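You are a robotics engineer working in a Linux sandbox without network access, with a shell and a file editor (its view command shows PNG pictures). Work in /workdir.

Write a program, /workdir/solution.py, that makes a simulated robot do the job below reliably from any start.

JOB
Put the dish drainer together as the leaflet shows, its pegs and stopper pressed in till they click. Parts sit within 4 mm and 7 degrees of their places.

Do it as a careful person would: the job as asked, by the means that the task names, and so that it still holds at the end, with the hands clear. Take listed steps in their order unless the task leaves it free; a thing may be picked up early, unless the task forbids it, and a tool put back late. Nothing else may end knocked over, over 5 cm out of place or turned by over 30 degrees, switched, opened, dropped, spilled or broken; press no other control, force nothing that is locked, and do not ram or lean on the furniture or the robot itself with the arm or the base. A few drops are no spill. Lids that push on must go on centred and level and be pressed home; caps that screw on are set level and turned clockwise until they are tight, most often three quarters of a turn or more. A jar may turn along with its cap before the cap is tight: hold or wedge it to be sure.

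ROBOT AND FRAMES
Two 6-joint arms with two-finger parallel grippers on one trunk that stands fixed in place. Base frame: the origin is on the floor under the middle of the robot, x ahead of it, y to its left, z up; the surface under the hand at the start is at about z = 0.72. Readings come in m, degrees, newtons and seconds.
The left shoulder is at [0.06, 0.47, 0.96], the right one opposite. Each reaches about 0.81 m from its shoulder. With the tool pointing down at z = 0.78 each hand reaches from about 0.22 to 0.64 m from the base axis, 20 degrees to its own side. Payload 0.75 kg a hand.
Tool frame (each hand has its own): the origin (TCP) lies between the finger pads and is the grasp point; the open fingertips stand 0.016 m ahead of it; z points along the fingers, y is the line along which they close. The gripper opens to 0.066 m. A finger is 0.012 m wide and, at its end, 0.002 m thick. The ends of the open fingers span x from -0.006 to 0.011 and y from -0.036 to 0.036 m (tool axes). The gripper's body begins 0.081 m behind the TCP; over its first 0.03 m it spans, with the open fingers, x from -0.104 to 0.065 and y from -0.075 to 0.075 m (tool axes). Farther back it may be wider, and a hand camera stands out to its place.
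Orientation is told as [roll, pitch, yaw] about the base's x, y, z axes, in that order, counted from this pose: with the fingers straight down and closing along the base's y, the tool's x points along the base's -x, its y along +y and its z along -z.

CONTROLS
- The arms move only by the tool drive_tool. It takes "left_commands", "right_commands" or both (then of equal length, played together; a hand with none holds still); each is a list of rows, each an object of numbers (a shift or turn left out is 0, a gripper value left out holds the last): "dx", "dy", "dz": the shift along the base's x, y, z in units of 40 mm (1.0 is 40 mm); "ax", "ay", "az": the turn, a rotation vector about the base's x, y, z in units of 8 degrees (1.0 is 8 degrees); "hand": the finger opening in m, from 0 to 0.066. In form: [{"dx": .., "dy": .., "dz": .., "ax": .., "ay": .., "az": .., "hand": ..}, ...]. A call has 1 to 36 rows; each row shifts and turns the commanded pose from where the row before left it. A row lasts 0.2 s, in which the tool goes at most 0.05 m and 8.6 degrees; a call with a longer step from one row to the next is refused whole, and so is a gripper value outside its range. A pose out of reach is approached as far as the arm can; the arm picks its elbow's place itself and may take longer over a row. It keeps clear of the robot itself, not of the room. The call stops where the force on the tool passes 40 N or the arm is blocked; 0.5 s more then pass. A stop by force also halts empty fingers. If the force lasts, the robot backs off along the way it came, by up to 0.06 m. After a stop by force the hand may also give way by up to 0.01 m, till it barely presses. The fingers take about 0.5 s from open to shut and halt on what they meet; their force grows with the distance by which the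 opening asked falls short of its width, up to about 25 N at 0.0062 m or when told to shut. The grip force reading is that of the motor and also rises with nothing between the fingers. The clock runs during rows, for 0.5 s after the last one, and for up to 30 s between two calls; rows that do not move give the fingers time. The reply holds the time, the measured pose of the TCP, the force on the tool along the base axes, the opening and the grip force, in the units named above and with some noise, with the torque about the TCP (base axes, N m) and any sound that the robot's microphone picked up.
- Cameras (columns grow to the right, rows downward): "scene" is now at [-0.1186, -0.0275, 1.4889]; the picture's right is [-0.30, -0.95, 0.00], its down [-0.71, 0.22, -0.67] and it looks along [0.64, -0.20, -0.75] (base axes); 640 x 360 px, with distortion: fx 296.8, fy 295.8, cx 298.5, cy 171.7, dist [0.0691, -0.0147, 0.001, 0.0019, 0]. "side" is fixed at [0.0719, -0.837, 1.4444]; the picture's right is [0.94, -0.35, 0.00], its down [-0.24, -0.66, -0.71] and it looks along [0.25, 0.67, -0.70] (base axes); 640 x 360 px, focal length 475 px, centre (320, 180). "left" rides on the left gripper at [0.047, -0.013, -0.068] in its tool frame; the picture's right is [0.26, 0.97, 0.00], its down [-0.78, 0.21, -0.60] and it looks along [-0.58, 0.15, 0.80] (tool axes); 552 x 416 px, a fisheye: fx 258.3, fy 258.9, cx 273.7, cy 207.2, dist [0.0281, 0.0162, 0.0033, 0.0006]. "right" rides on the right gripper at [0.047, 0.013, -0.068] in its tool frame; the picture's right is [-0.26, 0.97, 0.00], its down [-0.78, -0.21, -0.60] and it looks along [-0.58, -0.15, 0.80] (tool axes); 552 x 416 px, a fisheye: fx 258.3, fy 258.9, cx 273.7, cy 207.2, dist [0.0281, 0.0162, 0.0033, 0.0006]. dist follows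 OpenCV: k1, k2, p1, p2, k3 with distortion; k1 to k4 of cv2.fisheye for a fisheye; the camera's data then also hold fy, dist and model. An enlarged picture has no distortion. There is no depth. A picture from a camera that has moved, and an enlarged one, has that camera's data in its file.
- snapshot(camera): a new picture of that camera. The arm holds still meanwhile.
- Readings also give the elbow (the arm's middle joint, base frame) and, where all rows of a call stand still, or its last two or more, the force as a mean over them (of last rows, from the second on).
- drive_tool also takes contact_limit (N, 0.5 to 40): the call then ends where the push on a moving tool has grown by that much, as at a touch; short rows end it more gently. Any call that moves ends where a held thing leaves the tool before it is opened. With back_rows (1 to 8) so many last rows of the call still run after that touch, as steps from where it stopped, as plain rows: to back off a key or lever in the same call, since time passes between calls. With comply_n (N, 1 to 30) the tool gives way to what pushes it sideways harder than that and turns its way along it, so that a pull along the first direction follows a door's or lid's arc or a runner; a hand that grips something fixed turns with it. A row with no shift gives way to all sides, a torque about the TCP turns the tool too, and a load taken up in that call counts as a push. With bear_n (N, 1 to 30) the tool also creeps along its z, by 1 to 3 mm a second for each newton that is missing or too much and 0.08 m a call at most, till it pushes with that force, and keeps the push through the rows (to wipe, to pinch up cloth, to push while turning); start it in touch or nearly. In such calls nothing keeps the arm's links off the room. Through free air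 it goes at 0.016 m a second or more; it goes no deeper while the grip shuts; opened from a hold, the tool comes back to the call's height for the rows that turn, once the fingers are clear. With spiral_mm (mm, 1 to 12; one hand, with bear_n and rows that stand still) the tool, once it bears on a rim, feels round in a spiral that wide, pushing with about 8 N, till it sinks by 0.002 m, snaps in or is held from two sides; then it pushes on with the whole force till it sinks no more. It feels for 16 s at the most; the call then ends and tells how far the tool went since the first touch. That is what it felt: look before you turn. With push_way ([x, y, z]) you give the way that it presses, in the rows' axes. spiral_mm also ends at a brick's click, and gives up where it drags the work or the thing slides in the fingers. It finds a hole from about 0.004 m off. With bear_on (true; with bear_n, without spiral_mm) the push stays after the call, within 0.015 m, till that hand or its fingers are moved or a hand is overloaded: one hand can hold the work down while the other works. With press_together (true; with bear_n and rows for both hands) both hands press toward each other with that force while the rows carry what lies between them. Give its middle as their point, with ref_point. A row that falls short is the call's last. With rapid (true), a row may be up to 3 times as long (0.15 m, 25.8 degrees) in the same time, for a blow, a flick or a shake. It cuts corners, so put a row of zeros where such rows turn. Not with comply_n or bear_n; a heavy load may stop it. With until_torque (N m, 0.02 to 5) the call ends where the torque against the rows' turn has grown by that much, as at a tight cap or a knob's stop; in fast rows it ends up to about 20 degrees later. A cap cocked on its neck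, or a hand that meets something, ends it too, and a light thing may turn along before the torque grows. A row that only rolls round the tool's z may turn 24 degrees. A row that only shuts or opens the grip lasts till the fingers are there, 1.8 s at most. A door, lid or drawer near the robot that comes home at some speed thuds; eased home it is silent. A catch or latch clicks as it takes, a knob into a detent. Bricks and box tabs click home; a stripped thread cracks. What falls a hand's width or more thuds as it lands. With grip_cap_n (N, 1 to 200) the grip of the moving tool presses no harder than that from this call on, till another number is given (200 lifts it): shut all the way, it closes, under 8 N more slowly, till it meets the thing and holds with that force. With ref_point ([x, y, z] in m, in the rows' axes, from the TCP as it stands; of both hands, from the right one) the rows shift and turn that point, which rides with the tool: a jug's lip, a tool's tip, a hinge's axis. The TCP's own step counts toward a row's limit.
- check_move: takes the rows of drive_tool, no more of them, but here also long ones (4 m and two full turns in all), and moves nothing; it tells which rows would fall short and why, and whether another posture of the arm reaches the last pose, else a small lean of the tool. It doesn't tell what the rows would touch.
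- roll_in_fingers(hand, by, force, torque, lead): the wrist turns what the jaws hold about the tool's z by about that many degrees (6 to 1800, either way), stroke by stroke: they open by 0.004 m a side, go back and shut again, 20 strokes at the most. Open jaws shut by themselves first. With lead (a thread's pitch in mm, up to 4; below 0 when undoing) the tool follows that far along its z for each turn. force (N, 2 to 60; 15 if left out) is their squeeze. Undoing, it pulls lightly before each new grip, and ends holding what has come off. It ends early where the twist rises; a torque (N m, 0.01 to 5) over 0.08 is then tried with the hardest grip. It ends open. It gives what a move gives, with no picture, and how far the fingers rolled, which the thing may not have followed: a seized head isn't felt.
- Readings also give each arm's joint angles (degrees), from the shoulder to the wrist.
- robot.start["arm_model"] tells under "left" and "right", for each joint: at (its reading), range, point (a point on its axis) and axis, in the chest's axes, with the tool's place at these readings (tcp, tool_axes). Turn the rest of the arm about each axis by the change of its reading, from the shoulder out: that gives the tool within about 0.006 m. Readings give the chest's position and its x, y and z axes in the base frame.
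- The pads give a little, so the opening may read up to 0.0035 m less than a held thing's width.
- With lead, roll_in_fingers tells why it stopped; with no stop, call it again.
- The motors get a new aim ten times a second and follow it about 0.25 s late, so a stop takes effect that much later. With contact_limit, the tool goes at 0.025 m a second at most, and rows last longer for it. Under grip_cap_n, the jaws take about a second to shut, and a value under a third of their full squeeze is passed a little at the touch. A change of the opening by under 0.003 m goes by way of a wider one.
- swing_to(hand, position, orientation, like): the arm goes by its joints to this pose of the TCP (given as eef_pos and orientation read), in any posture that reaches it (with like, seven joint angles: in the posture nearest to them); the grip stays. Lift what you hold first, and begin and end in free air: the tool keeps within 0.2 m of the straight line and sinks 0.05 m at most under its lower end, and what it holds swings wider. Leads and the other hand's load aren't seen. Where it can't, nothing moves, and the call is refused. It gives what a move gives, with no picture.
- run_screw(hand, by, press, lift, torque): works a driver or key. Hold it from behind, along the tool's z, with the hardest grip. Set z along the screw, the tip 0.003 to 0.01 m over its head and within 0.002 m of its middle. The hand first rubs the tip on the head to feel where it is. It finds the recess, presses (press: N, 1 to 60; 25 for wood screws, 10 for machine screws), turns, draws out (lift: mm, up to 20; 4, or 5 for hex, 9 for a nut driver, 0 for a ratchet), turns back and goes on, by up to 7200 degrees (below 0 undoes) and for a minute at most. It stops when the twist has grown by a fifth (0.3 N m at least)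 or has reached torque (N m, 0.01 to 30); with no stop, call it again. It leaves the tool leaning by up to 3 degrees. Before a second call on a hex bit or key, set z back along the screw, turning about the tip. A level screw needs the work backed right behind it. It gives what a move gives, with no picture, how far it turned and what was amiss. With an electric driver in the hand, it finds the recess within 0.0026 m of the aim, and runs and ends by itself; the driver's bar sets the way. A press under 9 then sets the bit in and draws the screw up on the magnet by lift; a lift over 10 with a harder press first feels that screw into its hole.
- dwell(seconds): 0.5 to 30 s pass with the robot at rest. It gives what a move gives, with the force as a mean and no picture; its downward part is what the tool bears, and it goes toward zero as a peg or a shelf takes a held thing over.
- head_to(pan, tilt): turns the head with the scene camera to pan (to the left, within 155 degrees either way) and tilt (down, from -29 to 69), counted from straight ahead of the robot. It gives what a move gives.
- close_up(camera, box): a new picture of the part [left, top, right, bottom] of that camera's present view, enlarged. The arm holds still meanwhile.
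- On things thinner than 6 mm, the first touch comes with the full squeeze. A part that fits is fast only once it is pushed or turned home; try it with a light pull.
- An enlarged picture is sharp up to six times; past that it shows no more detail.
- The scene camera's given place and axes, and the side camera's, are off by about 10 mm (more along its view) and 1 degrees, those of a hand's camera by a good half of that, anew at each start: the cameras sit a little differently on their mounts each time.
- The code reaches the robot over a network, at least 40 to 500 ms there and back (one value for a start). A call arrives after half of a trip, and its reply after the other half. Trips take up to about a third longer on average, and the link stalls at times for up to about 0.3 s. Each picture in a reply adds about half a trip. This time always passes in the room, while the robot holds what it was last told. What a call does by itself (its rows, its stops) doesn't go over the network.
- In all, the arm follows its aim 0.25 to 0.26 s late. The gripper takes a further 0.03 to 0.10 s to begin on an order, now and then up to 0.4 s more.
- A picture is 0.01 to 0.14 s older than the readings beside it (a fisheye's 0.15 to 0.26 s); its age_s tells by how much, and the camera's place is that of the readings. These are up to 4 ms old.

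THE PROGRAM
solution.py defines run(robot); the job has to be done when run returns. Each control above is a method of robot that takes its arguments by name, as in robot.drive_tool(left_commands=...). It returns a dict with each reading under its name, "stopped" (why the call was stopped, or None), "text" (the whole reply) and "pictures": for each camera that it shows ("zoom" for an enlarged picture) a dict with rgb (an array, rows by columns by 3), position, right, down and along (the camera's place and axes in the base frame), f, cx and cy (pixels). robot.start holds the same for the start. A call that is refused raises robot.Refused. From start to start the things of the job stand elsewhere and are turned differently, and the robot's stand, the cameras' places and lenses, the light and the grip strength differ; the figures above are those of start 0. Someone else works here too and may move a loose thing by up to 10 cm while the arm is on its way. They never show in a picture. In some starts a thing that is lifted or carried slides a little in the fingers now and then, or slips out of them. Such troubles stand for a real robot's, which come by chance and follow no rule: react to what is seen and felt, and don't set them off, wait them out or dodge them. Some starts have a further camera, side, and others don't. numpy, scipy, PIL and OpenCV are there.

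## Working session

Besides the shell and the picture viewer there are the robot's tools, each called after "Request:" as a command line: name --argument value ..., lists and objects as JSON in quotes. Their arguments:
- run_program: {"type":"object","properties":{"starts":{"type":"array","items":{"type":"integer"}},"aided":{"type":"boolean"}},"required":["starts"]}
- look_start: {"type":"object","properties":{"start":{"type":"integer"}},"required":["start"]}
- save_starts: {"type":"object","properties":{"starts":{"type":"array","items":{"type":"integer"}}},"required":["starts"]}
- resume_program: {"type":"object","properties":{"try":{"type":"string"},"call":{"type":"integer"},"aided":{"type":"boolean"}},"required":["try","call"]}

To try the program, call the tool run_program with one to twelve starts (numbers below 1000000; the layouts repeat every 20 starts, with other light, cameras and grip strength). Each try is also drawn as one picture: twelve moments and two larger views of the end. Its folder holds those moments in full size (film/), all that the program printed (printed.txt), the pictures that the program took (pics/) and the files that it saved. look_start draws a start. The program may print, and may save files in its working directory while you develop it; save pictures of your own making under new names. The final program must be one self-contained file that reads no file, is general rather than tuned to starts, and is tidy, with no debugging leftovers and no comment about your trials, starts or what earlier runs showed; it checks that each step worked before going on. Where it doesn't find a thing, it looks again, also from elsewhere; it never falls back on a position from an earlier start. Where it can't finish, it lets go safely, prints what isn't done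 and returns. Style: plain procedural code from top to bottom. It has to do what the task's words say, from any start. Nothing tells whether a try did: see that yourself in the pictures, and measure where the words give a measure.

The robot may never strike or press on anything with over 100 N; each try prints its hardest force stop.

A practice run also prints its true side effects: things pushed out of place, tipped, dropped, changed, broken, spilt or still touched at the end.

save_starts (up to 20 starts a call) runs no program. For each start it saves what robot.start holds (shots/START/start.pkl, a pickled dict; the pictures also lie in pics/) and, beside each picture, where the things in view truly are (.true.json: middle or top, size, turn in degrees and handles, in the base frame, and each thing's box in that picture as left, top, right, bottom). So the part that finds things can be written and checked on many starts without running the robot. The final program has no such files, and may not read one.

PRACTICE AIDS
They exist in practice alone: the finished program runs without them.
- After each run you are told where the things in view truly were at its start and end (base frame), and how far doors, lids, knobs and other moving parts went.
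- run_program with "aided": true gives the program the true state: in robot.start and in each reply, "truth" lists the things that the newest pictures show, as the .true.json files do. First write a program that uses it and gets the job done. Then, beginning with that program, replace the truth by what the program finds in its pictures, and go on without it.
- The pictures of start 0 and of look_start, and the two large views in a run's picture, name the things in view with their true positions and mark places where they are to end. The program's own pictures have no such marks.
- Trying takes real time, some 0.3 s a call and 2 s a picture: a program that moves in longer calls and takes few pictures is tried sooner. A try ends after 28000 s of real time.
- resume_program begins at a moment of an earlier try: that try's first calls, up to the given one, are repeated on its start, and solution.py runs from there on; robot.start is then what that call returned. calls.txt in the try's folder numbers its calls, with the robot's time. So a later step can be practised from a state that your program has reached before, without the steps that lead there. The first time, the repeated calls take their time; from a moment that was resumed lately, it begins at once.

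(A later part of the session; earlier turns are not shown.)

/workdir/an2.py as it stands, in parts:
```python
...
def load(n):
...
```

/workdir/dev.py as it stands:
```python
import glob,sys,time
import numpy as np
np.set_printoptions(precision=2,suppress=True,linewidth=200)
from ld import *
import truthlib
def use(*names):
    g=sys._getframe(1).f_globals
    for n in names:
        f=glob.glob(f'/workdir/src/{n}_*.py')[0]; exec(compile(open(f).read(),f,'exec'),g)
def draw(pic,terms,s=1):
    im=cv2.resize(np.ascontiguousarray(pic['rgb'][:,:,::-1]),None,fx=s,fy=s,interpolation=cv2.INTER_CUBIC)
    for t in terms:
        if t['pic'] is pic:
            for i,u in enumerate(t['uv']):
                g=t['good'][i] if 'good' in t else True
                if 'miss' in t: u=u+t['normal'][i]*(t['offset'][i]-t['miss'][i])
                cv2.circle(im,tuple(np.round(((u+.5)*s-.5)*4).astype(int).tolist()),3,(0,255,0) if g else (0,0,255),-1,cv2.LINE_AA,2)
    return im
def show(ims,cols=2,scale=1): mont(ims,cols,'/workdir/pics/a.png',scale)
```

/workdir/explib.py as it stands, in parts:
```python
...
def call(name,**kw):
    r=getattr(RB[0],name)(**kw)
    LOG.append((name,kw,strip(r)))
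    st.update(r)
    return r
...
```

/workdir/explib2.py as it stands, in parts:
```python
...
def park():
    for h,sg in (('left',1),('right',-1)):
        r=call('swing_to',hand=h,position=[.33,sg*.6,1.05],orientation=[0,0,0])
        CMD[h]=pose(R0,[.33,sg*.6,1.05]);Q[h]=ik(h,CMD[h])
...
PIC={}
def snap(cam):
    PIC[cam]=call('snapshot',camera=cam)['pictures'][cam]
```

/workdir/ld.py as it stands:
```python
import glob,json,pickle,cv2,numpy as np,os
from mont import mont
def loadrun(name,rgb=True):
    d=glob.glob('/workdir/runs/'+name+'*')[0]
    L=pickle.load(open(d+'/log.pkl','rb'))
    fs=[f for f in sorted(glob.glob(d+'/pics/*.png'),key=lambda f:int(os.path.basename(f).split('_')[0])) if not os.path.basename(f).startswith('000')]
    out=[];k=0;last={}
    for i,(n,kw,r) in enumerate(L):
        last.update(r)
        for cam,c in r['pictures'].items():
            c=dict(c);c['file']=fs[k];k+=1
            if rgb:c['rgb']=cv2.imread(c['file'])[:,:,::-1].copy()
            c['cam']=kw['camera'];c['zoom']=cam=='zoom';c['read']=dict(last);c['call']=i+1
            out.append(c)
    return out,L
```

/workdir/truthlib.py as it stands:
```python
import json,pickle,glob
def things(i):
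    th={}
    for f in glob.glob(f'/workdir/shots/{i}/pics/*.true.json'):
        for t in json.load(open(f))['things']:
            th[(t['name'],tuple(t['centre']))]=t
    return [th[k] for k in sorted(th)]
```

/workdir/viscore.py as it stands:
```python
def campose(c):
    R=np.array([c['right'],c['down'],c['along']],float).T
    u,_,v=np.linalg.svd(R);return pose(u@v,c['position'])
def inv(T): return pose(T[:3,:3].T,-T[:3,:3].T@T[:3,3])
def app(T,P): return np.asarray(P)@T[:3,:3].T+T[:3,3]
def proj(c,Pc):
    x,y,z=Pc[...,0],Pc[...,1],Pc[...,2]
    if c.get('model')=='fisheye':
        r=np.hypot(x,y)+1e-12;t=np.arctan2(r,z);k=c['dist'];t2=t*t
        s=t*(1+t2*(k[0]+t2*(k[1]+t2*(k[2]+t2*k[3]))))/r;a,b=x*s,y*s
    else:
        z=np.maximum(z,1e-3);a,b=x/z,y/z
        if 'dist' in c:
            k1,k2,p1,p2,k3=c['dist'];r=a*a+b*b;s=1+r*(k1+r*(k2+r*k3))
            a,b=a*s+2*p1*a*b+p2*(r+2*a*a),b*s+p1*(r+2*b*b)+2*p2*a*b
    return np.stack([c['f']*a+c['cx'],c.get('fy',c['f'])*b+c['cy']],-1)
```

```bash
cd /workdir && cat ba_p.py ba_f.py mos.py ba_base.py an3.py
```

```text
from sba import *
D=pickle.load(open('mos.pkl','rb'))
def mk(names,fn):
    names=names.split()
    return names,lambda p,arg: fn(**dict(zip(names,np.array(p)*MM)))
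def rail(w,l,h,pitch,r):
    b=box((0,0,h/2),(w,l,h))
    return shape([b],[outline(b,WOOD)]+[marks(circle(r,h,(0,(k-2.5)*pitch),16),LIGHT,False) for k in range(6)])
def hoop(s,h,R,r):
    a=np.linspace(0,np.pi/2,7);half=np.vstack([[s,0,0],np.c_[s-R+R*np.cos(a),0*a,h-R+R*np.sin(a)]])
    so,ro=tube(np.vstack([half,half[::-1]*[-1,1,1]]),r,PLAIN)
    b=shape(so,ro);b['edges']=b['edges'][b['edges'][:,2]>.022];return b
def peg(r,zc,rc,zs,rm,zm,rt,h):
    s=lathe([(r,0),(r,zc)]);c=lathe([(rc,zc),(rc,zs),(rm,zm),(rt,h)])
    b=shape([s,c],[outline(s,WOOD),outline(c,TEAL)]);b['edges']=b['edges'][b['edges'][:,2]>.024];return b
def divider(w,t,h,R):
    L=rounded(w,2*h,R,0);L=np.vstack([L[L[:,1]>0][:,:2],[[-w/2,0],[w/2,0]]])
    P=np.vstack([np.c_[np.full(len(L),s*t/2),L] for s in (1,-1)])
    b=shape([P],[outline(P,PLAIN)]);b['edges']=b['edges'][b['edges'][:,2]>.024];return b
def cup(l,w,h,R,l0,w0,t):
    P=np.vstack([rounded(l0,w0,R,0),rounded(l,w,R,h)])
    return shape([P],[outline(P,TEAL),marks(rounded(l-2*t,w-2*t,R-t,h),LIGHT,False)])
def stopper(r0,z0,rp,z1,rf,z2,rk0,rk1,z3,rt,h):
    S=[lathe([(r0,0),(rp,z0),(rp,z1)]),lathe([(rf,z1),(rf,z2)]),lathe([(rk0,z2),(rk1,z3),(rt,h)])]
    return shape(S,[outline(s,TEAL,1*MM) for s in S])
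SPEC={'rail':('bamboo rail','w l h pitch r',rail,[24,220,24,33.5,3.3],[1,1,1,2,1],12),
 'hoop':('plate hoop','s h R r',hoop,[50,95,24,2.75],[1,.5,4,1],49),
 'peg':('glass peg','r zc rc zs rm zm rt h',peg,[6,104,7,119,5.8,122.5,3,124],[1,3,1,0,1,0,1,1],62),
 'divider':('cup divider','w t h R',divider,[49,3,112,12],[1,.3,1,4],56),
 'cup':('cutlery cup','l w h R l0 w0 t',cup,[100,56,95,6,100,56,2.5],[1,1,1,3,2,2,1],47.5),
 'stopper':('drain stopper','r0 z0 rp z1 rf z2 rk0 rk1 z3 rt h',stopper,[9,1.5,10,7,15.5,10,7,7.6,27,6,29],[1,0,1,2,.3,2,1,1,0,1,.5],14.5)}
def poses(key,t,zc):
    yaw=t['yaw']*DEG+{'rail':np.pi/2,'divider':np.pi/2,'cup':np.pi/2}.get(key,0);tl=t['tilt']*DEG
    return [pose(t['centre'],rot([tl*np.cos(a),tl*np.sin(a),0])@rot([0,0,yaw])) for a in (np.arange(12)*np.pi/6 if t['tilt']>3 else [0])]
if __name__=='__main__':
    key=sys.argv[1];name,names,fn,p0,sig,zc=SPEC[key];names,f=mk(names,fn);b0=f(p0,None)
    views=[];off=pose([0,0,-zc*MM])
    for k,d in D.items():
        ts=[t for t in d['th'] if t['name']==name]
        for t in ts[:3]:
            best=None
            for T in poses(key,t,zc):
                root=spread([.002]*3,[.05 if t['tilt']<20 else .2]*3)
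                sc=lambda x,b,T=T,d=d:([d['C']],[(b[0],nudged(T,x)@off)])
                r=fit([d['m']],lambda x:sc(x,[b0]),root,[0])
                if best is None or r['share'][0]>best[0]: best=(r['share'][0],nudged(T,r['x']))
            T=best[1];print(k,t['centre'],t['tilt'],'->',(T[:3,3]-t['centre'])*1e3,round(angle(T[:3,2],EZ)/DEG,1),round(best[0],2))
            views.append(dict(pics=[d['m']],scene=lambda x,b,T=T,d=d:([d['C']],[(b[0],nudged(T,x)@off)]),root=spread([.002]*3,[.03]*3),x=np.zeros(6)))
            for p in d['hand']:
                C=camera_pose(p);u=apply(inv(C),T[:3,3])
                if np.linalg.norm(u)>.33 or not in_picture(p,project(p,u),60): continue
                sc=lambda x,b,T=T,C=C:([nudged(C,x)],[(b[0],T@off)])
                root=spread([.008]*3,[.04]*3)
                r=fit([p],lambda x:sc(x,[b0]),root,[0])
                if r['share'][0]>.55: views.append(dict(pics=[p],scene=sc,root=root,x=r['x']))
                for q in list(p):
                    if isinstance(q,tuple): del p[q]
        for q in list(d['m']):
            if isinstance(q,tuple): del d['m'][q]
    print(len(views))
    sba(f,p0,names,views,sig,5)
    show([crop(v['pics'][0],v['r']['terms'],1,400) for v in views[::max(1,len(views)//10)][:10]],5)
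from sba import *
names='x1 x2 zt xf xn x1o x2o t0 xfo xno tf tn gap gf gn'.split()
p0=[-6,6,16,-16.5,17,-6,6,2,-16,18,24,24,0,2.5,2.5]
def finger(p,arg):
    d=dict(zip(names,np.array(p)*MM));s=arg
    P=np.array([[d['x1'],0,d['zt']],[d['x2'],0,d['zt']],[d['xf'],d['gf'],-.04],[d['xn'],d['gf'],-.04],[d['x1o'],d['t0'],d['zt']],[d['x2o'],d['t0'],d['zt']],[d['xfo'],d['tf'],-.04],[d['xno'],d['tn'],-.04]])
    P=(P+[0,d['gap'],0])*[1,s,1]
    E=outline(P,LIGHT,1*MM);E[:,12:15]*=-1
    return shape([P],[E[E[:,2]>-.035]])

if __name__=='__main__':
  import kin
  views=[]
  for run in ('006_start0','006_start1','006_start3','007_start21','007_start22','007_start23','007_start27','007_start30','007_start32'):
    P,L=loadrun(run)
    for h in ('left','right'):
        pics=[p for p in (P[77:89] if '006' in run else P[13:]) if p['cam']==h and p['zoom']][:3]
        C=inv(pose(pics[0]['read'][h+'_eef_pos'],kin.ori(pics[0]['read'][h+'_orientation'])))@camera_pose(pics[0])
        ws=[p['read'][h+'_gripper_width'] for p in pics]
        # each picture has its own finger pair, placed far apart
        def scene(x,b,C=C,ws=ws):
            return [shifted(nudged(C,x),[0,0,-k*1.]) for k in range(len(ws))][::1],[(b[j],pose([0,s*w/2,-k*1.])) for k,w in enumerate(ws) for j,s in enumerate((1,-1))]
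        def scene(x,b,C=C,ws=ws):
            G=[pose([k*5.,0,0]) for k in range(len(ws))]
            return [g@nudged(C,x) for g in G],[(b[j],g@pose([0,s*w/2,0])) for g,w in zip(G,ws) for j,s in enumerate((1,-1))]
        views.append(dict(pics=pics,scene=scene,root=spread([.0035]*3,[.008]*3),args=[1,-1],wanted=list(range(2*len(ws)))))
  sig=[2,2,.1,5,5,2,2,1,5,5,8,8,1,3,0]
  p=sba(finger,p0,names,views,sig,6)
  for v in views: v.pop('x')
  p=sba(finger,p,names,views,sig,6)
  for v in views: print(v['x'][:3]*1e3,v['x'][3:]/DEG,sum(v['r']['good'].values()),sum(v['r']['seen'].values()))
  show([draw(q,v['r']['terms']) for v in views[:6] for q in v['pics'][::2]],4,.8)
# calibrated mosaics + hand views, cached
from sba import *
import ba_base
pb=np.array([-78,22,40,25.15,221.15,3.5,13.5,35.9,-116,101.2,57.2,3.65,18.9,-70.1,-116,15.1,10.35,13,77.9,40,80,10.5,6.2,25.])
if __name__=='__main__':
    D={}
    M=shape([box((0,0,-.01),(.2,.3,.001))],[ba_base.edges(pb)])
    for k in (21,22,23,27,30,32):
        P,L=loadrun(f'007_start{k}');m=mosaic(P[1:13]);th=truthlib.things(k%20)
        B=[t['centre'] for t in th if t['name']=='drainer base'];B=B[0] if B else (.585,.02)
        TB=pose([*B[:2],.73]);C=camera_pose(m)
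        f=fit([m],lambda x:([nudged(C,x)],[(M,TB)]),spread([.015]*3,[.02]*3),[0])
        print(k,f['x'][:3]*1e3,f['x'][3:]/DEG,f['good'],f['seen'],np.sqrt((f['root']**2).sum(1))*1e3)
        for q in list(m):
            if isinstance(q,tuple) or q=='smooth': del m[q]
        D[k]=dict(m=m,C=nudged(C,f['x']),TB=TB,th=th,hand=P[13:])
    pickle.dump(D,open('mos.pkl','wb'))
from dev import *
use('a','b','d')
names='cxn cxf cy cw cl ct cz rx ry rw rl rt rz dx dy dro dri dz sx sy sp sro sri sz'.split()
p0=np.array([-80,20,40,25,221,3.3,11, 33,-117,101,57.5,3.3,15, -74,-116,15,10.5,13, 75,40,80,10.5,7,25.])
def edges(p):
    d=dict(zip(names,p*MM));E=[]
    def ring(loop,n,inside):
        a=loop;b=np.roll(loop,-1,0)
        for i in range(len(a)):
            m=n[i%len(n)];t=(np.arange(m)[:,None]+.5)/m;T=unit(b[i]-a[i])
            E.append(np.c_[a[i]+t*(b[i]-a[i]),np.tile(np.r_[T,EZ,EZ,np.cross(EZ,T)*(1 if inside else -1),0],(m,1))])
    for cx in (d['cxn'],d['cxf']):
        ring(rounded(d['cw'],d['cl'],0,d['cz'],(cx,d['cy'])),(8,30),False)
        ring(rounded(d['cw']+2*d['ct'],d['cl']+2*d['ct'],0,d['cz'],(cx,d['cy'])),(8,30),True)
    ring(rounded(d['rw'],d['rl'],0,d['rz'],(d['rx'],d['ry'])),(20,12),False)
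    ring(rounded(d['rw']+2*d['rt'],d['rl']+2*d['rt'],0,d['rz'],(d['rx'],d['ry'])),(20,12),True)
    ring(circle(d['dro'],d['dz'],(d['dx'],d['dy'])),(1,),True);ring(circle(d['dri'],d['dz'],(d['dx'],d['dy'])),(1,),False)
    for k in (-1,0,1):
        c=(d['sx'],d['sy']+k*d['sp'])
        ring(circle(d['sro'],d['sz'],c,24),(1,),True);ring(circle(d['sri'],d['sz'],c,24),(1,),False)
    return np.vstack(E)
def model(p):
    m=shape([box((0,0,-.01),(.2,.3,.001))],[edges(p)]);m['edges']=np.c_[m['edges'],np.arange(len(m['edges']))];return m
if __name__=='__main__':
    views=[]
    for run,B in (('004',(.435,-.08)),('006_start0',(.435,-.08)),('006_start1',(.485,.02)),('006_start3',(.535,.07))):
        P,L=loadrun(run);TB=pose([*B,.73]);M=model(p0)
        for i,c in enumerate(P):
            if not c['zoom'] or (run=='004' and i>14) or (run!='004' and (i>76 or i in(2,3,4,6,7,8))): continue
            C=camera_pose(c)
            root=spread([.012]*3,[.02]*3) if c['cam']=='scene' else spread([.008]*3,[.04]*3)
            t=time.time()
            f=fit([c],lambda x:([nudged(C,x)],[(M,TB)]),root,[0])
            print(run,i,c['cam'],f['x'][:3]*1e3,f['x'][3:]/DEG,f['good'],f['seen'],round(time.time()-t,2))
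            for k in list(c):
                if isinstance(k,tuple) or k=='smooth': del c[k]
            if f['share'][0]>.35 and f['good'][0]>60: views.append((c,inv(TB)@nudged(C,f['x'])))
    pickle.dump(views,open('views.pkl','wb'))
from dev import *
import kin
from kin import *
def qest(h,r):
    q=qread(h,r);T=tread(h,r);F=fk(h,q);J=jac(h,q)
    e=np.r_[T[:3,3]-F[:3,3],Rot.from_matrix(T[:3,:3]@F[:3,:3].T).as_rotvec()]
    W=np.r_[[1/.0001]*3,[1/np.radians(.1)]*3];A=np.vstack([J*W[:,None],np.eye(6)/np.radians(.05)])
    return q+np.linalg.lstsq(A,np.r_[e*W,np.zeros(6)],rcond=None)[0]
def data(run):
    L=pickle.load(open(glob.glob(f'runs/{run}*')[0]+'/log.pkl','rb'));C={};c={};out={'left':[],'right':[]};last={}
    for n,kw,r in L:
        if n=='swing_to':
            h=kw['hand'];C[h]=pose(ori(kw['orientation']),kw['position']);c[h]=ik(h,C[h]);last[h]=qest(h,r)
        if n=='drive_tool':
            for h in C:
                if h+'_commands' in kw:
                    for row in kw[h+'_commands']:
                        C[h]=pose(rv(np.radians([8*row.get(k,0) for k in('ax','ay','az')]))@C[h][:3,:3],C[h][:3,3]+[.04*row.get(k,0) for k in('dx','dy','dz')])
                    q=qest(h,r);cc=ik(h,C[h])
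                    if cc is None: continue
                    if abs(cc[3]-q[3])>1.5: cc[3]-=np.pi*np.sign(cc[3]-q[3]);cc[4]*=-1;cc[5]-=np.pi*np.sign(cc[5]-q[5])
                    w=np.r_[r[h+'_contact_force'],r[h+'_torque']]
                    out[h].append((q,cc,q-last[h],jac(h,q).T@w,len(kw[h+'_commands'])));last[h]=q
    return out
def levers(h,q):
    T,P,A=chain(h,q);pts=[P[2],P[3],T[:3,3],P[3]+T[:3,0]];first=[2,3,6,6];B=np.zeros((6,4))
    for k,(p,f) in enumerate(zip(pts,first)):
        for i in range(f): B[i,k]=np.cross(A[i],p-(P[i] if k<3 else P[3]))[2]*9.81
    return B
if __name__=='__main__':
  for run in ['006_start0','006_start1','006_start3']+[f'007_start{k}' for k in (21,22,23,27,30,32)]:
    d=data(run);rows=[(h,*x) for h in d for x in d[h] if abs(x[0][4])>.15]
    e=np.array([x[2]-x[1] for x in rows]);dq=np.array([x[3] for x in rows]);tau=np.array([x[4] for x in rows]);B=np.array([levers(x[0],x[1]) for x in rows])
    s='';s2=''
    for j in range(6):
        A=np.c_[e[:,j],B[:,j]];k=np.linalg.lstsq(A,tau[:,j],rcond=1e-4)[0]
        s+=f' | kp {-k[0]:.1f} m {np.round(k[1:],2).tolist() if j in(1,2,4) else ""} r {np.std(tau[:,j]-A@k):.2f}'
    print(run,len(rows),s)
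```

```bash
cd /workdir && cat > t.py <<'E'
from dev import *
import pickle
D=pickle.load(open('mos.pkl','rb'))
m=D[22]['m'];print(m['rgb'].shape,m['f'])
cv2.imwrite('pics/a.png',m['rgb'][:,:,::-1])
print(D[22]['th'])
E
python t.py; cat runs/008*/calls.txt | head -5; ls runs; cat shots/0/pics/000_left.true.json | head -50
```

```text
(1022, 2188, 3) 1004.9
[{'name': 'bamboo rail', 'centre': [0.37, -0.165, 0.742], 'size': [0.22, 0.024, 0.024], 'yaw': -92.0, 'tilt': 0, 'foot_top_z': [0.73, 0.754], 'box': [-7, 56, 127, 139]}, {'name': 'bamboo rail', 'centre': [0.37, 0.105, 0.742], 'size': [0.22, 0.024, 0.024], 'yaw': -87.0, 'tilt': 0, 'foot_top_z': [0.73, 0.754], 'box': [138, 92, 309, 143]}, {'name': 'cup divider', 'centre': [0.485, -0.275, 0.786], 'size': [0.049, 0.003, 0.112], 'yaw': -90.0, 'tilt': 0, 'foot_top_z': [0.73, 0.842], 'box': [-23, 157, 34, 192]}, {'name': 'cutlery cup', 'centre': [0.418, -0.363, 0.777], 'size': [0.056, 0.1, 0.095], 'yaw': -149.0, 'tilt': 0, 'foot_top_z': [0.73, 0.825], 'box': [-38, 90, 11, 159]}, {'name': 'drain stopper', 'centre': [0.675, -0.336, 0.736], 'size': [0.031, 0.031, 0.029], 'yaw': -41.0, 'tilt': 48, 'foot_top_z': [0.711, 0.762]}, {'name': 'drainer base', 'centre': [0.535, -0.03, 0.742], 'size': [0.32, 0.22, 0.025], 'yaw': -90.0, 'tilt': 0, 'foot_top_z': [0.73, 0.755], 'box': [47, 113, 236, 261]}, {'name': 'glass peg', 'centre': [0.5, -0.375, 0.792], 'size': [0.014, 0.014, 0.124], 'yaw': -90.0, 'tilt': 0, 'foot_top_z': [0.73, 0.854], 'box': [-40, 161, -8, 189]}, {'name': 'glass peg', 'centre': [0.56, -0.375, 0.792], 'size': [0.014, 0.014, 0.124], 'yaw': -90.0, 'tilt': 0, 'foot_top_z': [0.73, 0.854], 'box': [-39, 187, 1, 225]}, {'name': 'glass peg', 'centre': [0.62, -0.375, 0.792], 'size': [0.014, 0.014, 0.124], 'yaw': -90.0, 'tilt':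 0, 'foot_top_z': [0.73, 0.854], 'box': [-14, 210, 11, 232]}, {'name': 'oak work board', 'centre': [0.495, -0.03, 0.735], 'size': [0.78, 0.33, 0.03], 'yaw': -90.0, 'tilt': 0, 'foot_top_z': [0.72, 0.75], 'box': [-39, 15, 399, 271]}, {'name': 'plate hoop', 'centre': [0.452, 0.25, 0.779], 'size': [0.106, 0.005, 0.098], 'yaw': -90.0, 'tilt': 2, 'foot_top_z': [0.73, 0.828], 'box': [279, 179, 353, 225]}, {'name': 'plate hoop', 'centre': [0.49, 0.25, 0.779], 'size': [0.106, 0.005, 0.098], 'yaw': -90.0, 'tilt': 2, 'foot_top_z': [0.73, 0.828], 'box': [274, 200, 345, 245]}, {'name': 'plate hoop', 'centre': [0.528, 0.25, 0.779], 'size': [0.106, 0.005, 0.098], 'yaw': -90.0, 'tilt': 2, 'foot_top_z': [0.73, 0.828], 'box': [269, 218, 336, 263]}, {'name': 'plate hoop', 'centre': [0.566, 0.25, 0.779], 'size': [0.106, 0.005, 0.098], 'yaw': -90.0, 'tilt': 2, 'foot_top_z': [0.73, 0.828], 'box': [265, 236, 328, 280]}, {'name': 'plate hoop', 'centre': [0.604, 0.25, 0.779], 'size': [0.106, 0.005, 0.098], 'yaw': -90.0, 'tilt': 2, 'foot_top_z': [0.73, 0.828], 'box': [260, 251, 321, 293]}, {'name': 'plate hoop', 'centre': [0.642, 0.25, 0.779], 'size': [0.106, 0.005, 0.098], 'yaw': -90.0, 'tilt': 2, 'foot_top_z': [0.73, 0.828], 'box': [257, 265, 314, 305]}]
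1 2.0 s swing_to
2 4.6 s swing_to
3 8.2 s drive_tool
4 9.1 s drive_tool
5 10.0 s drive_tool
002_start3
003_start3
004_start0
005_start12
006_start0
006_start1
006_start3
007_start21
007_start22
007_start23
007_start27
007_start30
007_start32
008_start41
{"time_s": 0.0, "things": [{"name": "bamboo rail", "centre": [0.255, 0.155, 0.742], "size": [0.22, 0.024, 0.024], "yaw": -96.0, "tilt": 0, "foot_top_z": [0.73, 0.754], "box": [244, -7, 417, 72]}, {"name": "bamboo rail", "centre": [0.522, -0.369, 0.742], "size": [0.22, 0.024, 0.024], "yaw": 3.0, "tilt": 0, "foot_top_z": [0.73, 0.754], "box": [-9, 100, 41, 175]}, {"name": "plate hoop", "centre": [0.352, 0.2, 0.779], "size": [0.106, 0.005, 0.098], "yaw": -90.0, "tilt": 2, "foot_top_z": [0.73, 0.828], "box": [312, 97, 401, 136]}, {"name": "plate hoop", "centre": [0.39, 0.2, 0.779], "size": [0.106, 0.005, 0.098], "yaw": -90.0, "tilt": 2, "foot_top_z": [0.73, 0.828], "box": [306, 124, 390, 165]}, {"name": "plate hoop", "centre": [0.428, 0.2, 0.779], "size": [0.106, 0.005, 0.098], "yaw": -90.0, "tilt": 2, "foot_top_z": [0.73, 0.828], "box": [299, 149, 379, 188]}, {"name": "plate hoop", "centre": [0.466, 0.2, 0.779], "size": [0.106, 0.005, 0.098], "yaw": -90.0, "tilt": 2, "foot_top_z": [0.73, 0.828], "box": [295, 173, 357, 215]}, {"name": "plate hoop", "centre": [0.504, 0.2, 0.779], "size": [0.106, 0.005, 0.098], "yaw": -90.0, "tilt": 2, "foot_top_z": [0.73, 0.828], "box": [288, 194, 360, 237]}, {"name": "plate hoop", "centre": [0.542, 0.2, 0.779], "size": [0.106, 0.005, 0.098], "yaw": -90.0, "tilt": 2, "foot_top_z": [0.73, 0.828], "box": [283, 213, 351, 256]}, {"name": "cutlery cup", "centre": [0.431, -0.511, 0.773], "size": [0.056, 0.1, 0.095], "yaw": 48.0, "tilt": 6, "foot_top_z": [0.72, 0.826], "box": [-37, 86, -10, 149]}, {"name":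 "cup divider", "centre": [0.385, -0.325, 0.786], "size": [0.049, 0.003, 0.112], "yaw": -90.0, "tilt": 0, "foot_top_z": [0.73, 0.842], "box": [-33, 88, 37, 121]}, {"name": "glass peg", "centre": [0.52, -0.425, 0.792], "size": [0.014, 0.014, 0.124], "yaw": -90.0, "tilt": 0, "foot_top_z": [0.73, 0.854]}, {"name": "glass peg", "centre": [0.46, -0.425, 0.792], "size": [0.014, 0.014, 0.124], "yaw": -90.0, "tilt": 0, "foot_top_z": [0.73, 0.854], "box": [-38, 133, -4, 158]}, {"name": "glass peg", "centre": [0.4, -0.425, 0.792], "size": [0.014, 0.014, 0.124], "yaw": -90.0, "tilt": 0, "foot_top_z": [0.73, 0.854], "box": [-33, 103, -13, 117]}, {"name": "drain stopper", "centre": [0.32, -0.511, 0.734], "size": [0.031, 0.031, 0.029], "yaw": -139.0, "tilt": 0, "foot_top_z": [0.72, 0.749]}, {"name": "oak work board", "centre": [0.395, -0.08, 0.735], "size": [0.78, 0.33, 0.03], "yaw": -90.0, "tilt": 0, "foot_top_z": [0.72, 0.75], "box": [-40, -51, 447, 227]}, {"name": "drainer base", "centre": [0.435, -0.08, 0.742], "size": [0.32, 0.22, 0.025], "yaw": -90.0, "tilt": 0, "foot_top_z": [0.73, 0.755], "box": [38, 25, 264, 208]}]}
```

View /workdir/pics/a.png

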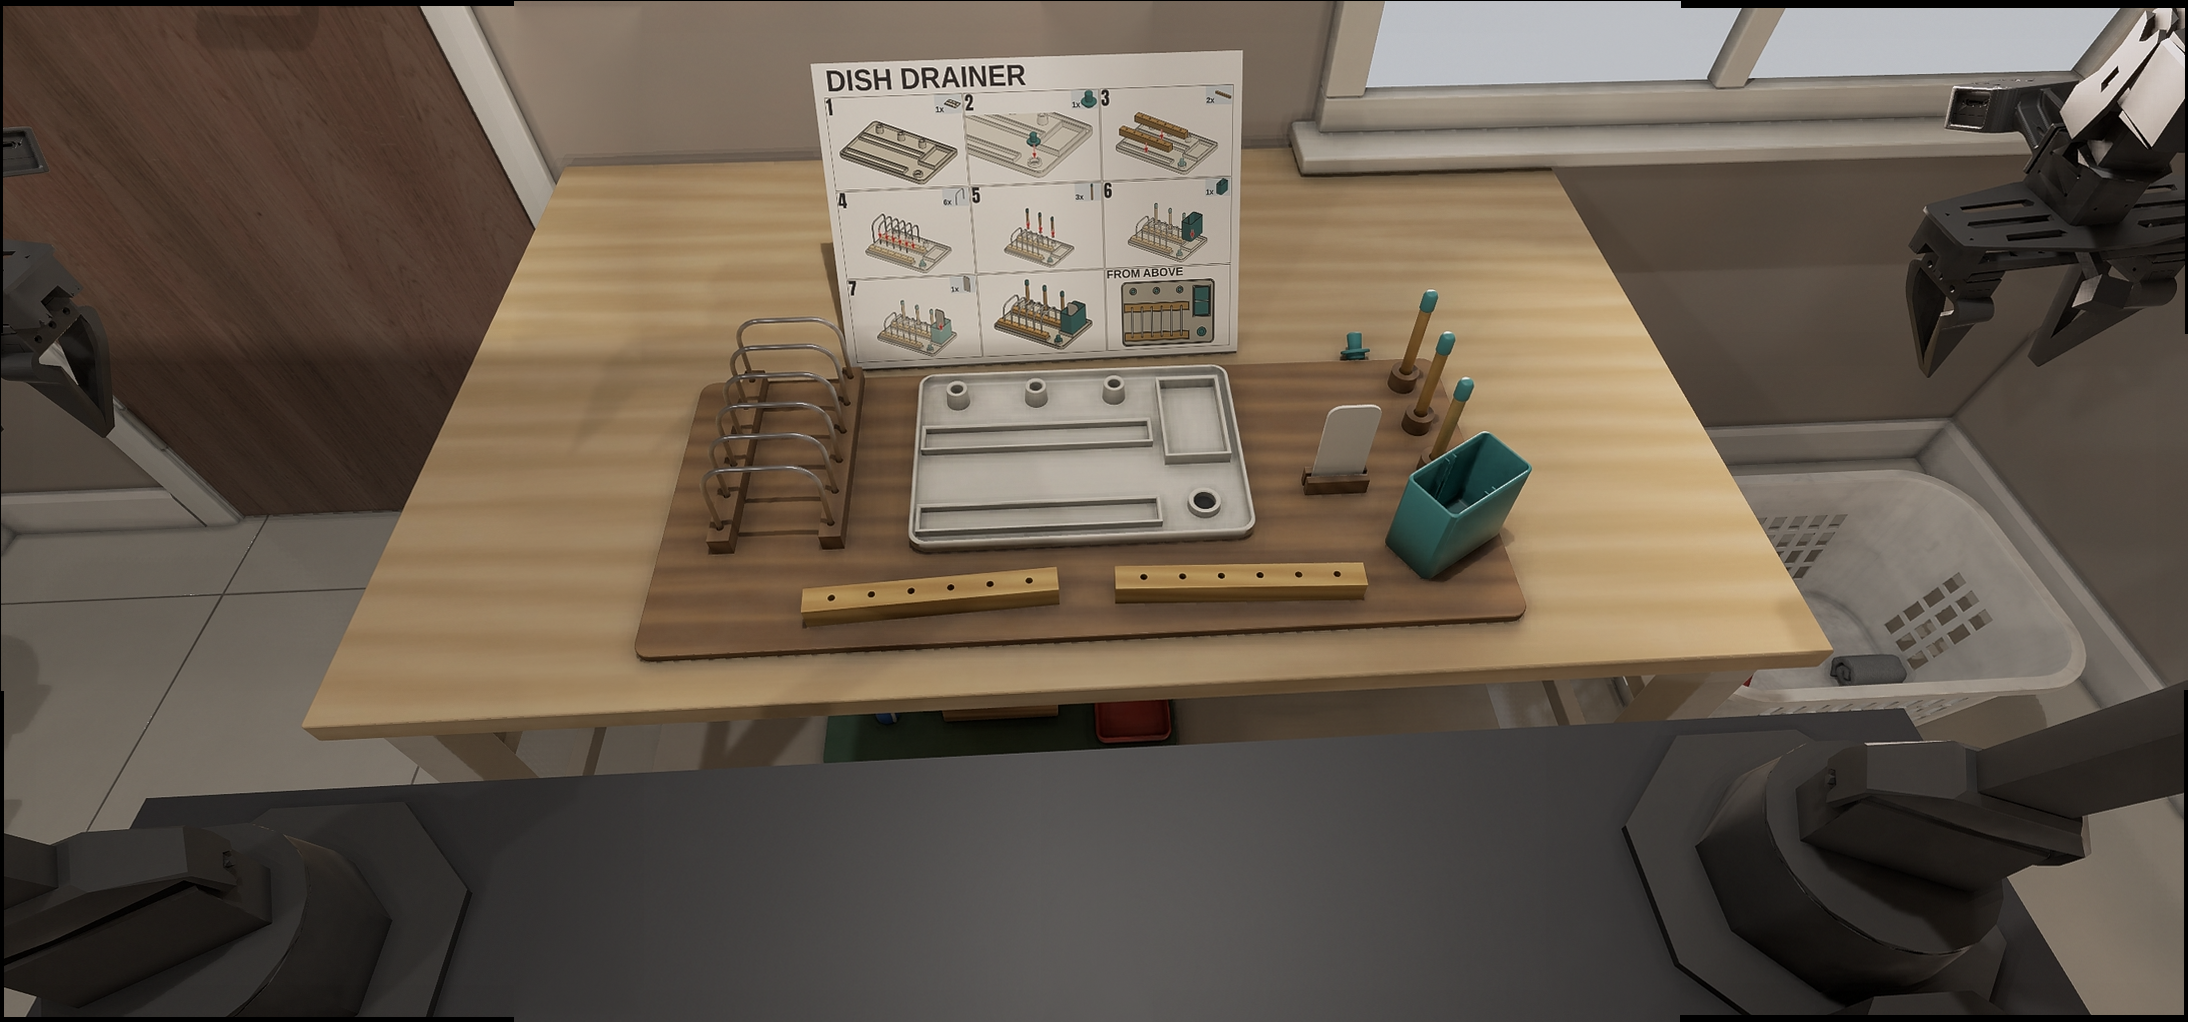

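```bash
cd /workdir && cat kin.py explib.py viscore.py explib2.py > solution.py && cat >> solution.py <<'E'
def main():
    park()
    call('head_to',pan=-3,tilt=52)
    snap('scene');c=PIC['scene']
    for j in range(3):
        for i in range(4):
            l=int(c['cx']-262+125*i);t=int(c['cy']-118+78*j)
            call('close_up',camera='scene',box=[l,t,l+149,t+84])
E
```

```text
(no output)
```

Request:
run_program --starts '[20,24,25,26,28,29,31]'

```text
start 20: the program ran to its end; ended at 8 s after 16 calls; force stops 0; side effects: none; picture: runs/009_start20/film.png
truly, at the start (base frame, m): bamboo rail middle [0.255, 0.155, 0.742], turned -96.0 degrees; bamboo rail middle [0.522, -0.369, 0.742], turned 3.0 degrees; plate hoop middle [0.352, 0.2, 0.779], turned -90.0 degrees; plate hoop middle [0.39, 0.2, 0.779], turned -90.0 degrees; plate hoop middle [0.428, 0.2, 0.779], turned -90.0 degrees; plate hoop middle [0.466, 0.2, 0.779], turned -90.0 degrees; plate hoop middle [0.504, 0.2, 0.779], turned -90.0 degrees; plate hoop middle [0.542, 0.2, 0.779], turned -90.0 degrees; cutlery cup middle [0.431, -0.511, 0.773], turned 48.0 degrees; cup divider middle [0.385, -0.325, 0.786], turned -90.0 degrees; glass peg middle [0.52, -0.425, 0.792], turned -90.0 degrees; glass peg middle [0.46, -0.425, 0.792], turned -90.0 degrees; glass peg middle [0.4, -0.425, 0.792], turned -90.0 degrees; drain stopper middle [0.32, -0.511, 0.734], turned -139.0 degrees; drainer base middle [0.435, -0.08, 0.742], turned -90.0 degrees; oak work board middle [0.395, -0.08, 0.735], turned -90.0 degrees
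truly, at the end (base frame, m): bamboo rail middle [0.255, 0.155, 0.742], turned -96.0 degrees; bamboo rail middle [0.522, -0.369, 0.742], turned 3.0 degrees; plate hoop middle [0.352, 0.2, 0.779], turned -90.0 degrees; plate hoop middle [0.39, 0.2, 0.779], turned -90.0 degrees; plate hoop middle [0.428, 0.2, 0.779], turned -90.0 degrees; plate hoop middle [0.466, 0.2, 0.779], turned -90.0 degrees; plate hoop middle [0.504, 0.2, 0.779], turned -90.0 degrees; plate hoop middle [0.542, 0.2, 0.779], turned -90.0 degrees; cutlery cup middle [0.431, -0.511, 0.773], turned 48.0 degrees; cup divider middle [0.385, -0.325, 0.786], turned -90.0 degrees; glass peg middle [0.52, -0.425, 0.792], turned -90.0 degrees; glass peg middle [0.46, -0.425, 0.792], turned -90.0 degrees; glass peg middle [0.4, -0.425, 0.792], turned -90.0 degrees; drain stopper middle [0.32, -0.511, 0.734], turned -139.0 degrees

start 24: the program ran to its end; ended at 10 s after 16 calls; force stops 0; side effects: none; picture: runs/009_start24/film.png
truly, at the start (base frame, m): bamboo rail middle [0.373, 0.347, 0.742], turned 92.0 degrees; bamboo rail middle [0.37, -0.065, 0.742], turned -92.0 degrees; plate hoop middle [0.452, 0.35, 0.779], turned -90.0 degrees; plate hoop middle [0.49, 0.35, 0.779], turned -90.0 degrees; plate hoop middle [0.528, 0.35, 0.779], turned -90.0 degrees; plate hoop middle [0.566, 0.35, 0.779], turned -90.0 degrees; plate hoop middle [0.604, 0.35, 0.779], turned -90.0 degrees; plate hoop middle [0.642, 0.35, 0.779], turned -90.0 degrees; cutlery cup middle [0.413, -0.359, 0.773], turned 61.0 degrees; cup divider middle [0.485, -0.175, 0.786], turned -90.0 degrees; glass peg middle [0.62, -0.275, 0.792], turned -90.0 degrees; glass peg middle [0.56, -0.275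, 0.792], turned -90.0 degrees; glass peg middle [0.5, -0.275, 0.792], turned -90.0 degrees; drain stopper middle [0.308, -0.213, 0.734], turned -162.0 degrees; oak work board middle [0.495, 0.07, 0.735], turned -90.0 degrees; drainer base middle [0.535, 0.07, 0.742], turned -90.0 degrees
truly, at the end (base frame, m): bamboo rail middle [0.373, 0.347, 0.742], turned 92.0 degrees; bamboo rail middle [0.37, -0.065, 0.742], turned -92.0 degrees; plate hoop middle [0.452, 0.35, 0.779], turned -90.0 degrees; plate hoop middle [0.49, 0.35, 0.779], turned -90.0 degrees; plate hoop middle [0.528, 0.35, 0.779], turned -90.0 degrees; plate hoop middle [0.566, 0.35, 0.779], turned -90.0 degrees; plate hoop middle [0.604, 0.35, 0.779], turned -90.0 degrees; plate hoop middle [0.642, 0.35, 0.779], turned -90.0 degrees; cutlery cup middle [0.413, -0.359, 0.773], turned 61.0 degrees; cup divider middle [0.485, -0.175, 0.786], turned -90.0 degrees; glass peg middle [0.62, -0.275, 0.792], turned -90.0 degrees; glass peg middle [0.56, -0.275, 0.792], turned -90.0 degrees; glass peg middle [0.5, -0.275, 0.792], turned -90.0 degrees; drain stopper middle [0.308, -0.213, 0.734], turned -162.0 degrees

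start 25: the program ran to its end; ended at 15 s after 16 calls; force stops 0; side effects: none; picture: runs/009_start25/film.png
truly, at the start (base frame, m): bamboo rail middle [0.346, 0.267, 0.742], turned 75.0 degrees; bamboo rail middle [0.37, -0.115, 0.742], turned -92.0 degrees; plate hoop middle [0.452, 0.3, 0.779], turned -90.0 degrees; plate hoop middle [0.49, 0.3, 0.779], turned -90.0 degrees; plate hoop middle [0.528, 0.3, 0.779], turned -90.0 degrees; plate hoop middle [0.566, 0.3, 0.779], turned -90.0 degrees; plate hoop middle [0.604, 0.3, 0.779], turned -90.0 degrees; plate hoop middle [0.642, 0.3, 0.779], turned -90.0 degrees; cutlery cup middle [0.561, -0.41, 0.773], turned 147.0 degrees; cup divider middle [0.485, -0.225, 0.786], turned -90.0 degrees; glass peg middle [0.62, -0.325, 0.792], turned -90.0 degrees; glass peg middle [0.56, -0.325, 0.792], turned -90.0 degrees; glass peg middle [0.5, -0.325, 0.792], turned -90.0 degrees; drain stopper middle [0.35, -0.289, 0.744], turned -29.0 degrees; oak work board middle [0.495, 0.02, 0.735], turned -90.0 degrees; drainer base middle [0.535, 0.02, 0.742], turned -90.0 degrees
truly, at the end (base frame, m): bamboo rail middle [0.346, 0.267, 0.742], turned 75.0 degrees; bamboo rail middle [0.37, -0.115, 0.742], turned -92.0 degrees; plate hoop middle [0.452, 0.3, 0.779], turned -90.0 degrees; plate hoop middle [0.49, 0.3, 0.779], turned -90.0 degrees; plate hoop middle [0.528, 0.3, 0.779], turned -90.0 degrees; plate hoop middle [0.566, 0.3, 0.779], turned -90.0 degrees; plate hoop middle [0.604, 0.3, 0.779], turned -90.0 degrees; plate hoop middle [0.642, 0.3, 0.779], turned -90.0 degrees; cutlery cup middle [0.561, -0.41, 0.773], turned 147.0 degrees; cup divider middle [0.485, -0.225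, 0.786], turned -90.0 degrees; glass peg middle [0.62, -0.325, 0.792], turned -90.0 degrees; glass peg middle [0.56, -0.325, 0.792], turned -90.0 degrees; glass peg middle [0.5, -0.325, 0.792], turned -90.0 degrees; drain stopper middle [0.35, -0.289, 0.744], turned -29.0 degrees

start 26: the program ran to its end; ended at 15 s after 16 calls; force stops 0; side effects: none; picture: runs/009_start26/film.png
truly, at the start (base frame, m): bamboo rail middle [0.307, 0.07, 0.732], turned -87.0 degrees; bamboo rail middle [0.376, -0.078, 0.742], turned 98.0 degrees; plate hoop middle [0.452, 0.3, 0.779], turned -90.0 degrees; plate hoop middle [0.49, 0.3, 0.779], turned -90.0 degrees; plate hoop middle [0.528, 0.3, 0.779], turned -90.0 degrees; plate hoop middle [0.566, 0.3, 0.779], turned -90.0 degrees; plate hoop middle [0.604, 0.3, 0.779], turned -90.0 degrees; plate hoop middle [0.642, 0.3, 0.779], turned -90.0 degrees; cutlery cup middle [0.642, -0.248, 0.777], turned -108.0 degrees; cup divider middle [0.485, -0.225, 0.786], turned -90.0 degrees; glass peg middle [0.62, -0.325, 0.792], turned -90.0 degrees; glass peg middle [0.56, -0.325, 0.792], turned -90.0 degrees; glass peg middle [0.5, -0.325, 0.792], turned -90.0 degrees; drain stopper middle [0.313, -0.236, 0.734], turned 2.0 degrees; oak work board middle [0.495, 0.02, 0.735], turned -90.0 degrees; drainer base middle [0.535, 0.02, 0.742], turned -90.0 degrees
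truly, at the end (base frame, m): bamboo rail middle [0.307, 0.07, 0.732], turned -87.0 degrees; bamboo rail middle [0.376, -0.078, 0.742], turned 98.0 degrees; plate hoop middle [0.452, 0.3, 0.779], turned -90.0 degrees; plate hoop middle [0.49, 0.3, 0.779], turned -90.0 degrees; plate hoop middle [0.528, 0.3, 0.779], turned -90.0 degrees; plate hoop middle [0.566, 0.3, 0.779], turned -90.0 degrees; plate hoop middle [0.604, 0.3, 0.779], turned -90.0 degrees; plate hoop middle [0.642, 0.3, 0.779], turned -90.0 degrees; cutlery cup middle [0.642, -0.248, 0.777], turned -108.0 degrees; cup divider middle [0.485, -0.225, 0.786], turned -90.0 degrees; glass peg middle [0.62, -0.325, 0.792], turned -90.0 degrees; glass peg middle [0.56, -0.325, 0.792], turned -90.0 degrees; glass peg middle [0.5, -0.325, 0.792], turned -90.0 degrees; drain stopper middle [0.313, -0.236, 0.734], turned 2.0 degrees

start 28: the program ran to its end; ended at 10 s after 16 calls; force stops 0; side effects: none; picture: runs/009_start28/film.png
truly, at the start (base frame, m): bamboo rail middle [0.318, -0.06, 0.742], turned 81.0 degrees; bamboo rail middle [0.392, -0.421, 0.732], turned -9.0 degrees; plate hoop middle [0.402, 0.3, 0.779], turned -90.0 degrees; plate hoop middle [0.44, 0.3, 0.779], turned -90.0 degrees; plate hoop middle [0.478, 0.3, 0.779], turned -90.0 degrees; plate hoop middle [0.516, 0.3, 0.779], turned -90.0 degrees; plate hoop middle [0.554, 0.3, 0.779], turned -90.0 degrees; plate hoop middle [0.592, 0.3, 0.779], turned -90.0 degrees; cutlery cup middle [0.339, -0.319, 0.777], turned 92.0 degrees; cup divider middle [0.435, -0.225, 0.786], turned -90.0 degrees; glass peg middle [0.57, -0.325, 0.792], turned -90.0 degrees; glass peg middle [0.51, -0.325, 0.792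], turned -90.0 degrees; glass peg middle [0.45, -0.325, 0.792], turned -90.0 degrees; drain stopper middle [0.556, -0.383, 0.737], turned -5.0 degrees; oak work board middle [0.445, 0.02, 0.735], turned -90.0 degrees; drainer base middle [0.485, 0.02, 0.742], turned -90.0 degrees
truly, at the end (base frame, m): bamboo rail middle [0.318, -0.06, 0.742], turned 81.0 degrees; bamboo rail middle [0.392, -0.421, 0.732], turned -9.0 degrees; plate hoop middle [0.402, 0.3, 0.779], turned -90.0 degrees; plate hoop middle [0.44, 0.3, 0.779], turned -90.0 degrees; plate hoop middle [0.478, 0.3, 0.779], turned -90.0 degrees; plate hoop middle [0.516, 0.3, 0.779], turned -90.0 degrees; plate hoop middle [0.554, 0.3, 0.779], turned -90.0 degrees; plate hoop middle [0.592, 0.3, 0.779], turned -90.0 degrees; cutlery cup middle [0.339, -0.319, 0.777], turned 92.0 degrees; cup divider middle [0.435, -0.225, 0.786], turned -90.0 degrees; glass peg middle [0.57, -0.325, 0.792], turned -90.0 degrees; glass peg middle [0.51, -0.325, 0.792], turned -90.0 degrees; glass peg middle [0.45, -0.325, 0.792], turned -90.0 degrees; drain stopper middle [0.556, -0.383, 0.737], turned -5.0 degrees

start 29: the program ran to its end; ended at 12 s after 16 calls; force stops 0; side effects: none; picture: runs/009_start29/film.png
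truly, at the start (base frame, m): bamboo rail middle [0.306, 0.162, 0.742], turned -114.0 degrees; bamboo rail middle [0.269, -0.087, 0.74], turned -102.0 degrees; plate hoop middle [0.402, 0.3, 0.779], turned -90.0 degrees; plate hoop middle [0.44, 0.3, 0.779], turned -90.0 degrees; plate hoop middle [0.478, 0.3, 0.779], turned -90.0 degrees; plate hoop middle [0.516, 0.3, 0.779], turned -90.0 degrees; plate hoop middle [0.554, 0.3, 0.779], turned -90.0 degrees; plate hoop middle [0.592, 0.3, 0.779], turned -90.0 degrees; cutlery cup middle [0.545, -0.215, 0.777], turned -90.0 degrees; cup divider middle [0.435, -0.225, 0.786], turned -90.0 degrees; glass peg middle [0.57, -0.325, 0.792], turned -90.0 degrees; glass peg middle [0.51, -0.325, 0.792], turned -90.0 degrees; glass peg middle [0.45, -0.325, 0.792], turned -90.0 degrees; drain stopper middle [0.355, -0.353, 0.744], turned -158.0 degrees; oak work board middle [0.445, 0.02, 0.735], turned -90.0 degrees; drainer base middle [0.485, 0.02, 0.742], turned -90.0 degrees
truly, at the end (base frame, m): bamboo rail middle [0.306, 0.162, 0.742], turned -114.0 degrees; bamboo rail middle [0.269, -0.087, 0.74], turned -102.0 degrees; plate hoop middle [0.402, 0.3, 0.779], turned -90.0 degrees; plate hoop middle [0.44, 0.3, 0.779], turned -90.0 degrees; plate hoop middle [0.478, 0.3, 0.779], turned -90.0 degrees; plate hoop middle [0.516, 0.3, 0.779], turned -90.0 degrees; plate hoop middle [0.554, 0.3, 0.779], turned -90.0 degrees; plate hoop middle [0.592, 0.3, 0.779], turned -90.0 degrees; cutlery cup middle [0.545, -0.215, 0.777], turned -90.0 degrees; cup divider middle [0.435, -0.225, 0.786], turned -90.0 degrees; glass peg middle [0.57, -0.325, 0.792], turned -90.0 degrees; glass peg middle [0.51, -0.325, 0.792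], turned -90.0 degrees; glass peg middle [0.45, -0.325, 0.792], turned -90.0 degrees; drain stopper middle [0.355, -0.353, 0.744], turned -158.0 degrees

start 31: the program ran to its end; ended at 12 s after 16 calls; force stops 0; side effects: none; picture: runs/009_start31/film.png
truly, at the start (base frame, m): bamboo rail middle [0.305, 0.229, 0.742], turned -98.0 degrees; bamboo rail middle [0.287, -0.214, 0.742], turned 107.0 degrees; plate hoop middle [0.402, 0.3, 0.779], turned -90.0 degrees; plate hoop middle [0.44, 0.3, 0.779], turned -90.0 degrees; plate hoop middle [0.478, 0.3, 0.779], turned -90.0 degrees; plate hoop middle [0.516, 0.3, 0.779], turned -90.0 degrees; plate hoop middle [0.554, 0.3, 0.779], turned -90.0 degrees; plate hoop middle [0.592, 0.3, 0.779], turned -90.0 degrees; cutlery cup middle [0.574, -0.227, 0.777], turned -5.0 degrees; cup divider middle [0.435, -0.225, 0.786], turned -90.0 degrees; glass peg middle [0.57, -0.325, 0.792], turned -90.0 degrees; glass peg middle [0.51, -0.325, 0.792], turned -90.0 degrees; glass peg middle [0.45, -0.325, 0.792], turned -90.0 degrees; drain stopper middle [0.296, -0.032, 0.744], turned -175.0 degrees; oak work board middle [0.445, 0.02, 0.735], turned -90.0 degrees; drainer base middle [0.485, 0.02, 0.742], turned -90.0 degrees
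truly, at the end (base frame, m): bamboo rail middle [0.305, 0.229, 0.742], turned -98.0 degrees; bamboo rail middle [0.287, -0.214, 0.742], turned 107.0 degrees; plate hoop middle [0.402, 0.3, 0.779], turned -90.0 degrees; plate hoop middle [0.44, 0.3, 0.779], turned -90.0 degrees; plate hoop middle [0.478, 0.3, 0.779], turned -90.0 degrees; plate hoop middle [0.516, 0.3, 0.779], turned -90.0 degrees; plate hoop middle [0.554, 0.3, 0.779], turned -90.0 degrees; plate hoop middle [0.592, 0.3, 0.779], turned -90.0 degrees; cutlery cup middle [0.574, -0.227, 0.777], turned -5.0 degrees; cup divider middle [0.435, -0.225, 0.786], turned -90.0 degrees; glass peg middle [0.57, -0.325, 0.792], turned -90.0 degrees; glass peg middle [0.51, -0.325, 0.792], turned -90.0 degrees; glass peg middle [0.45, -0.325, 0.792], turned -90.0 degrees; drain stopper middle [0.296, -0.032, 0.744], turned -175.0 degrees
```

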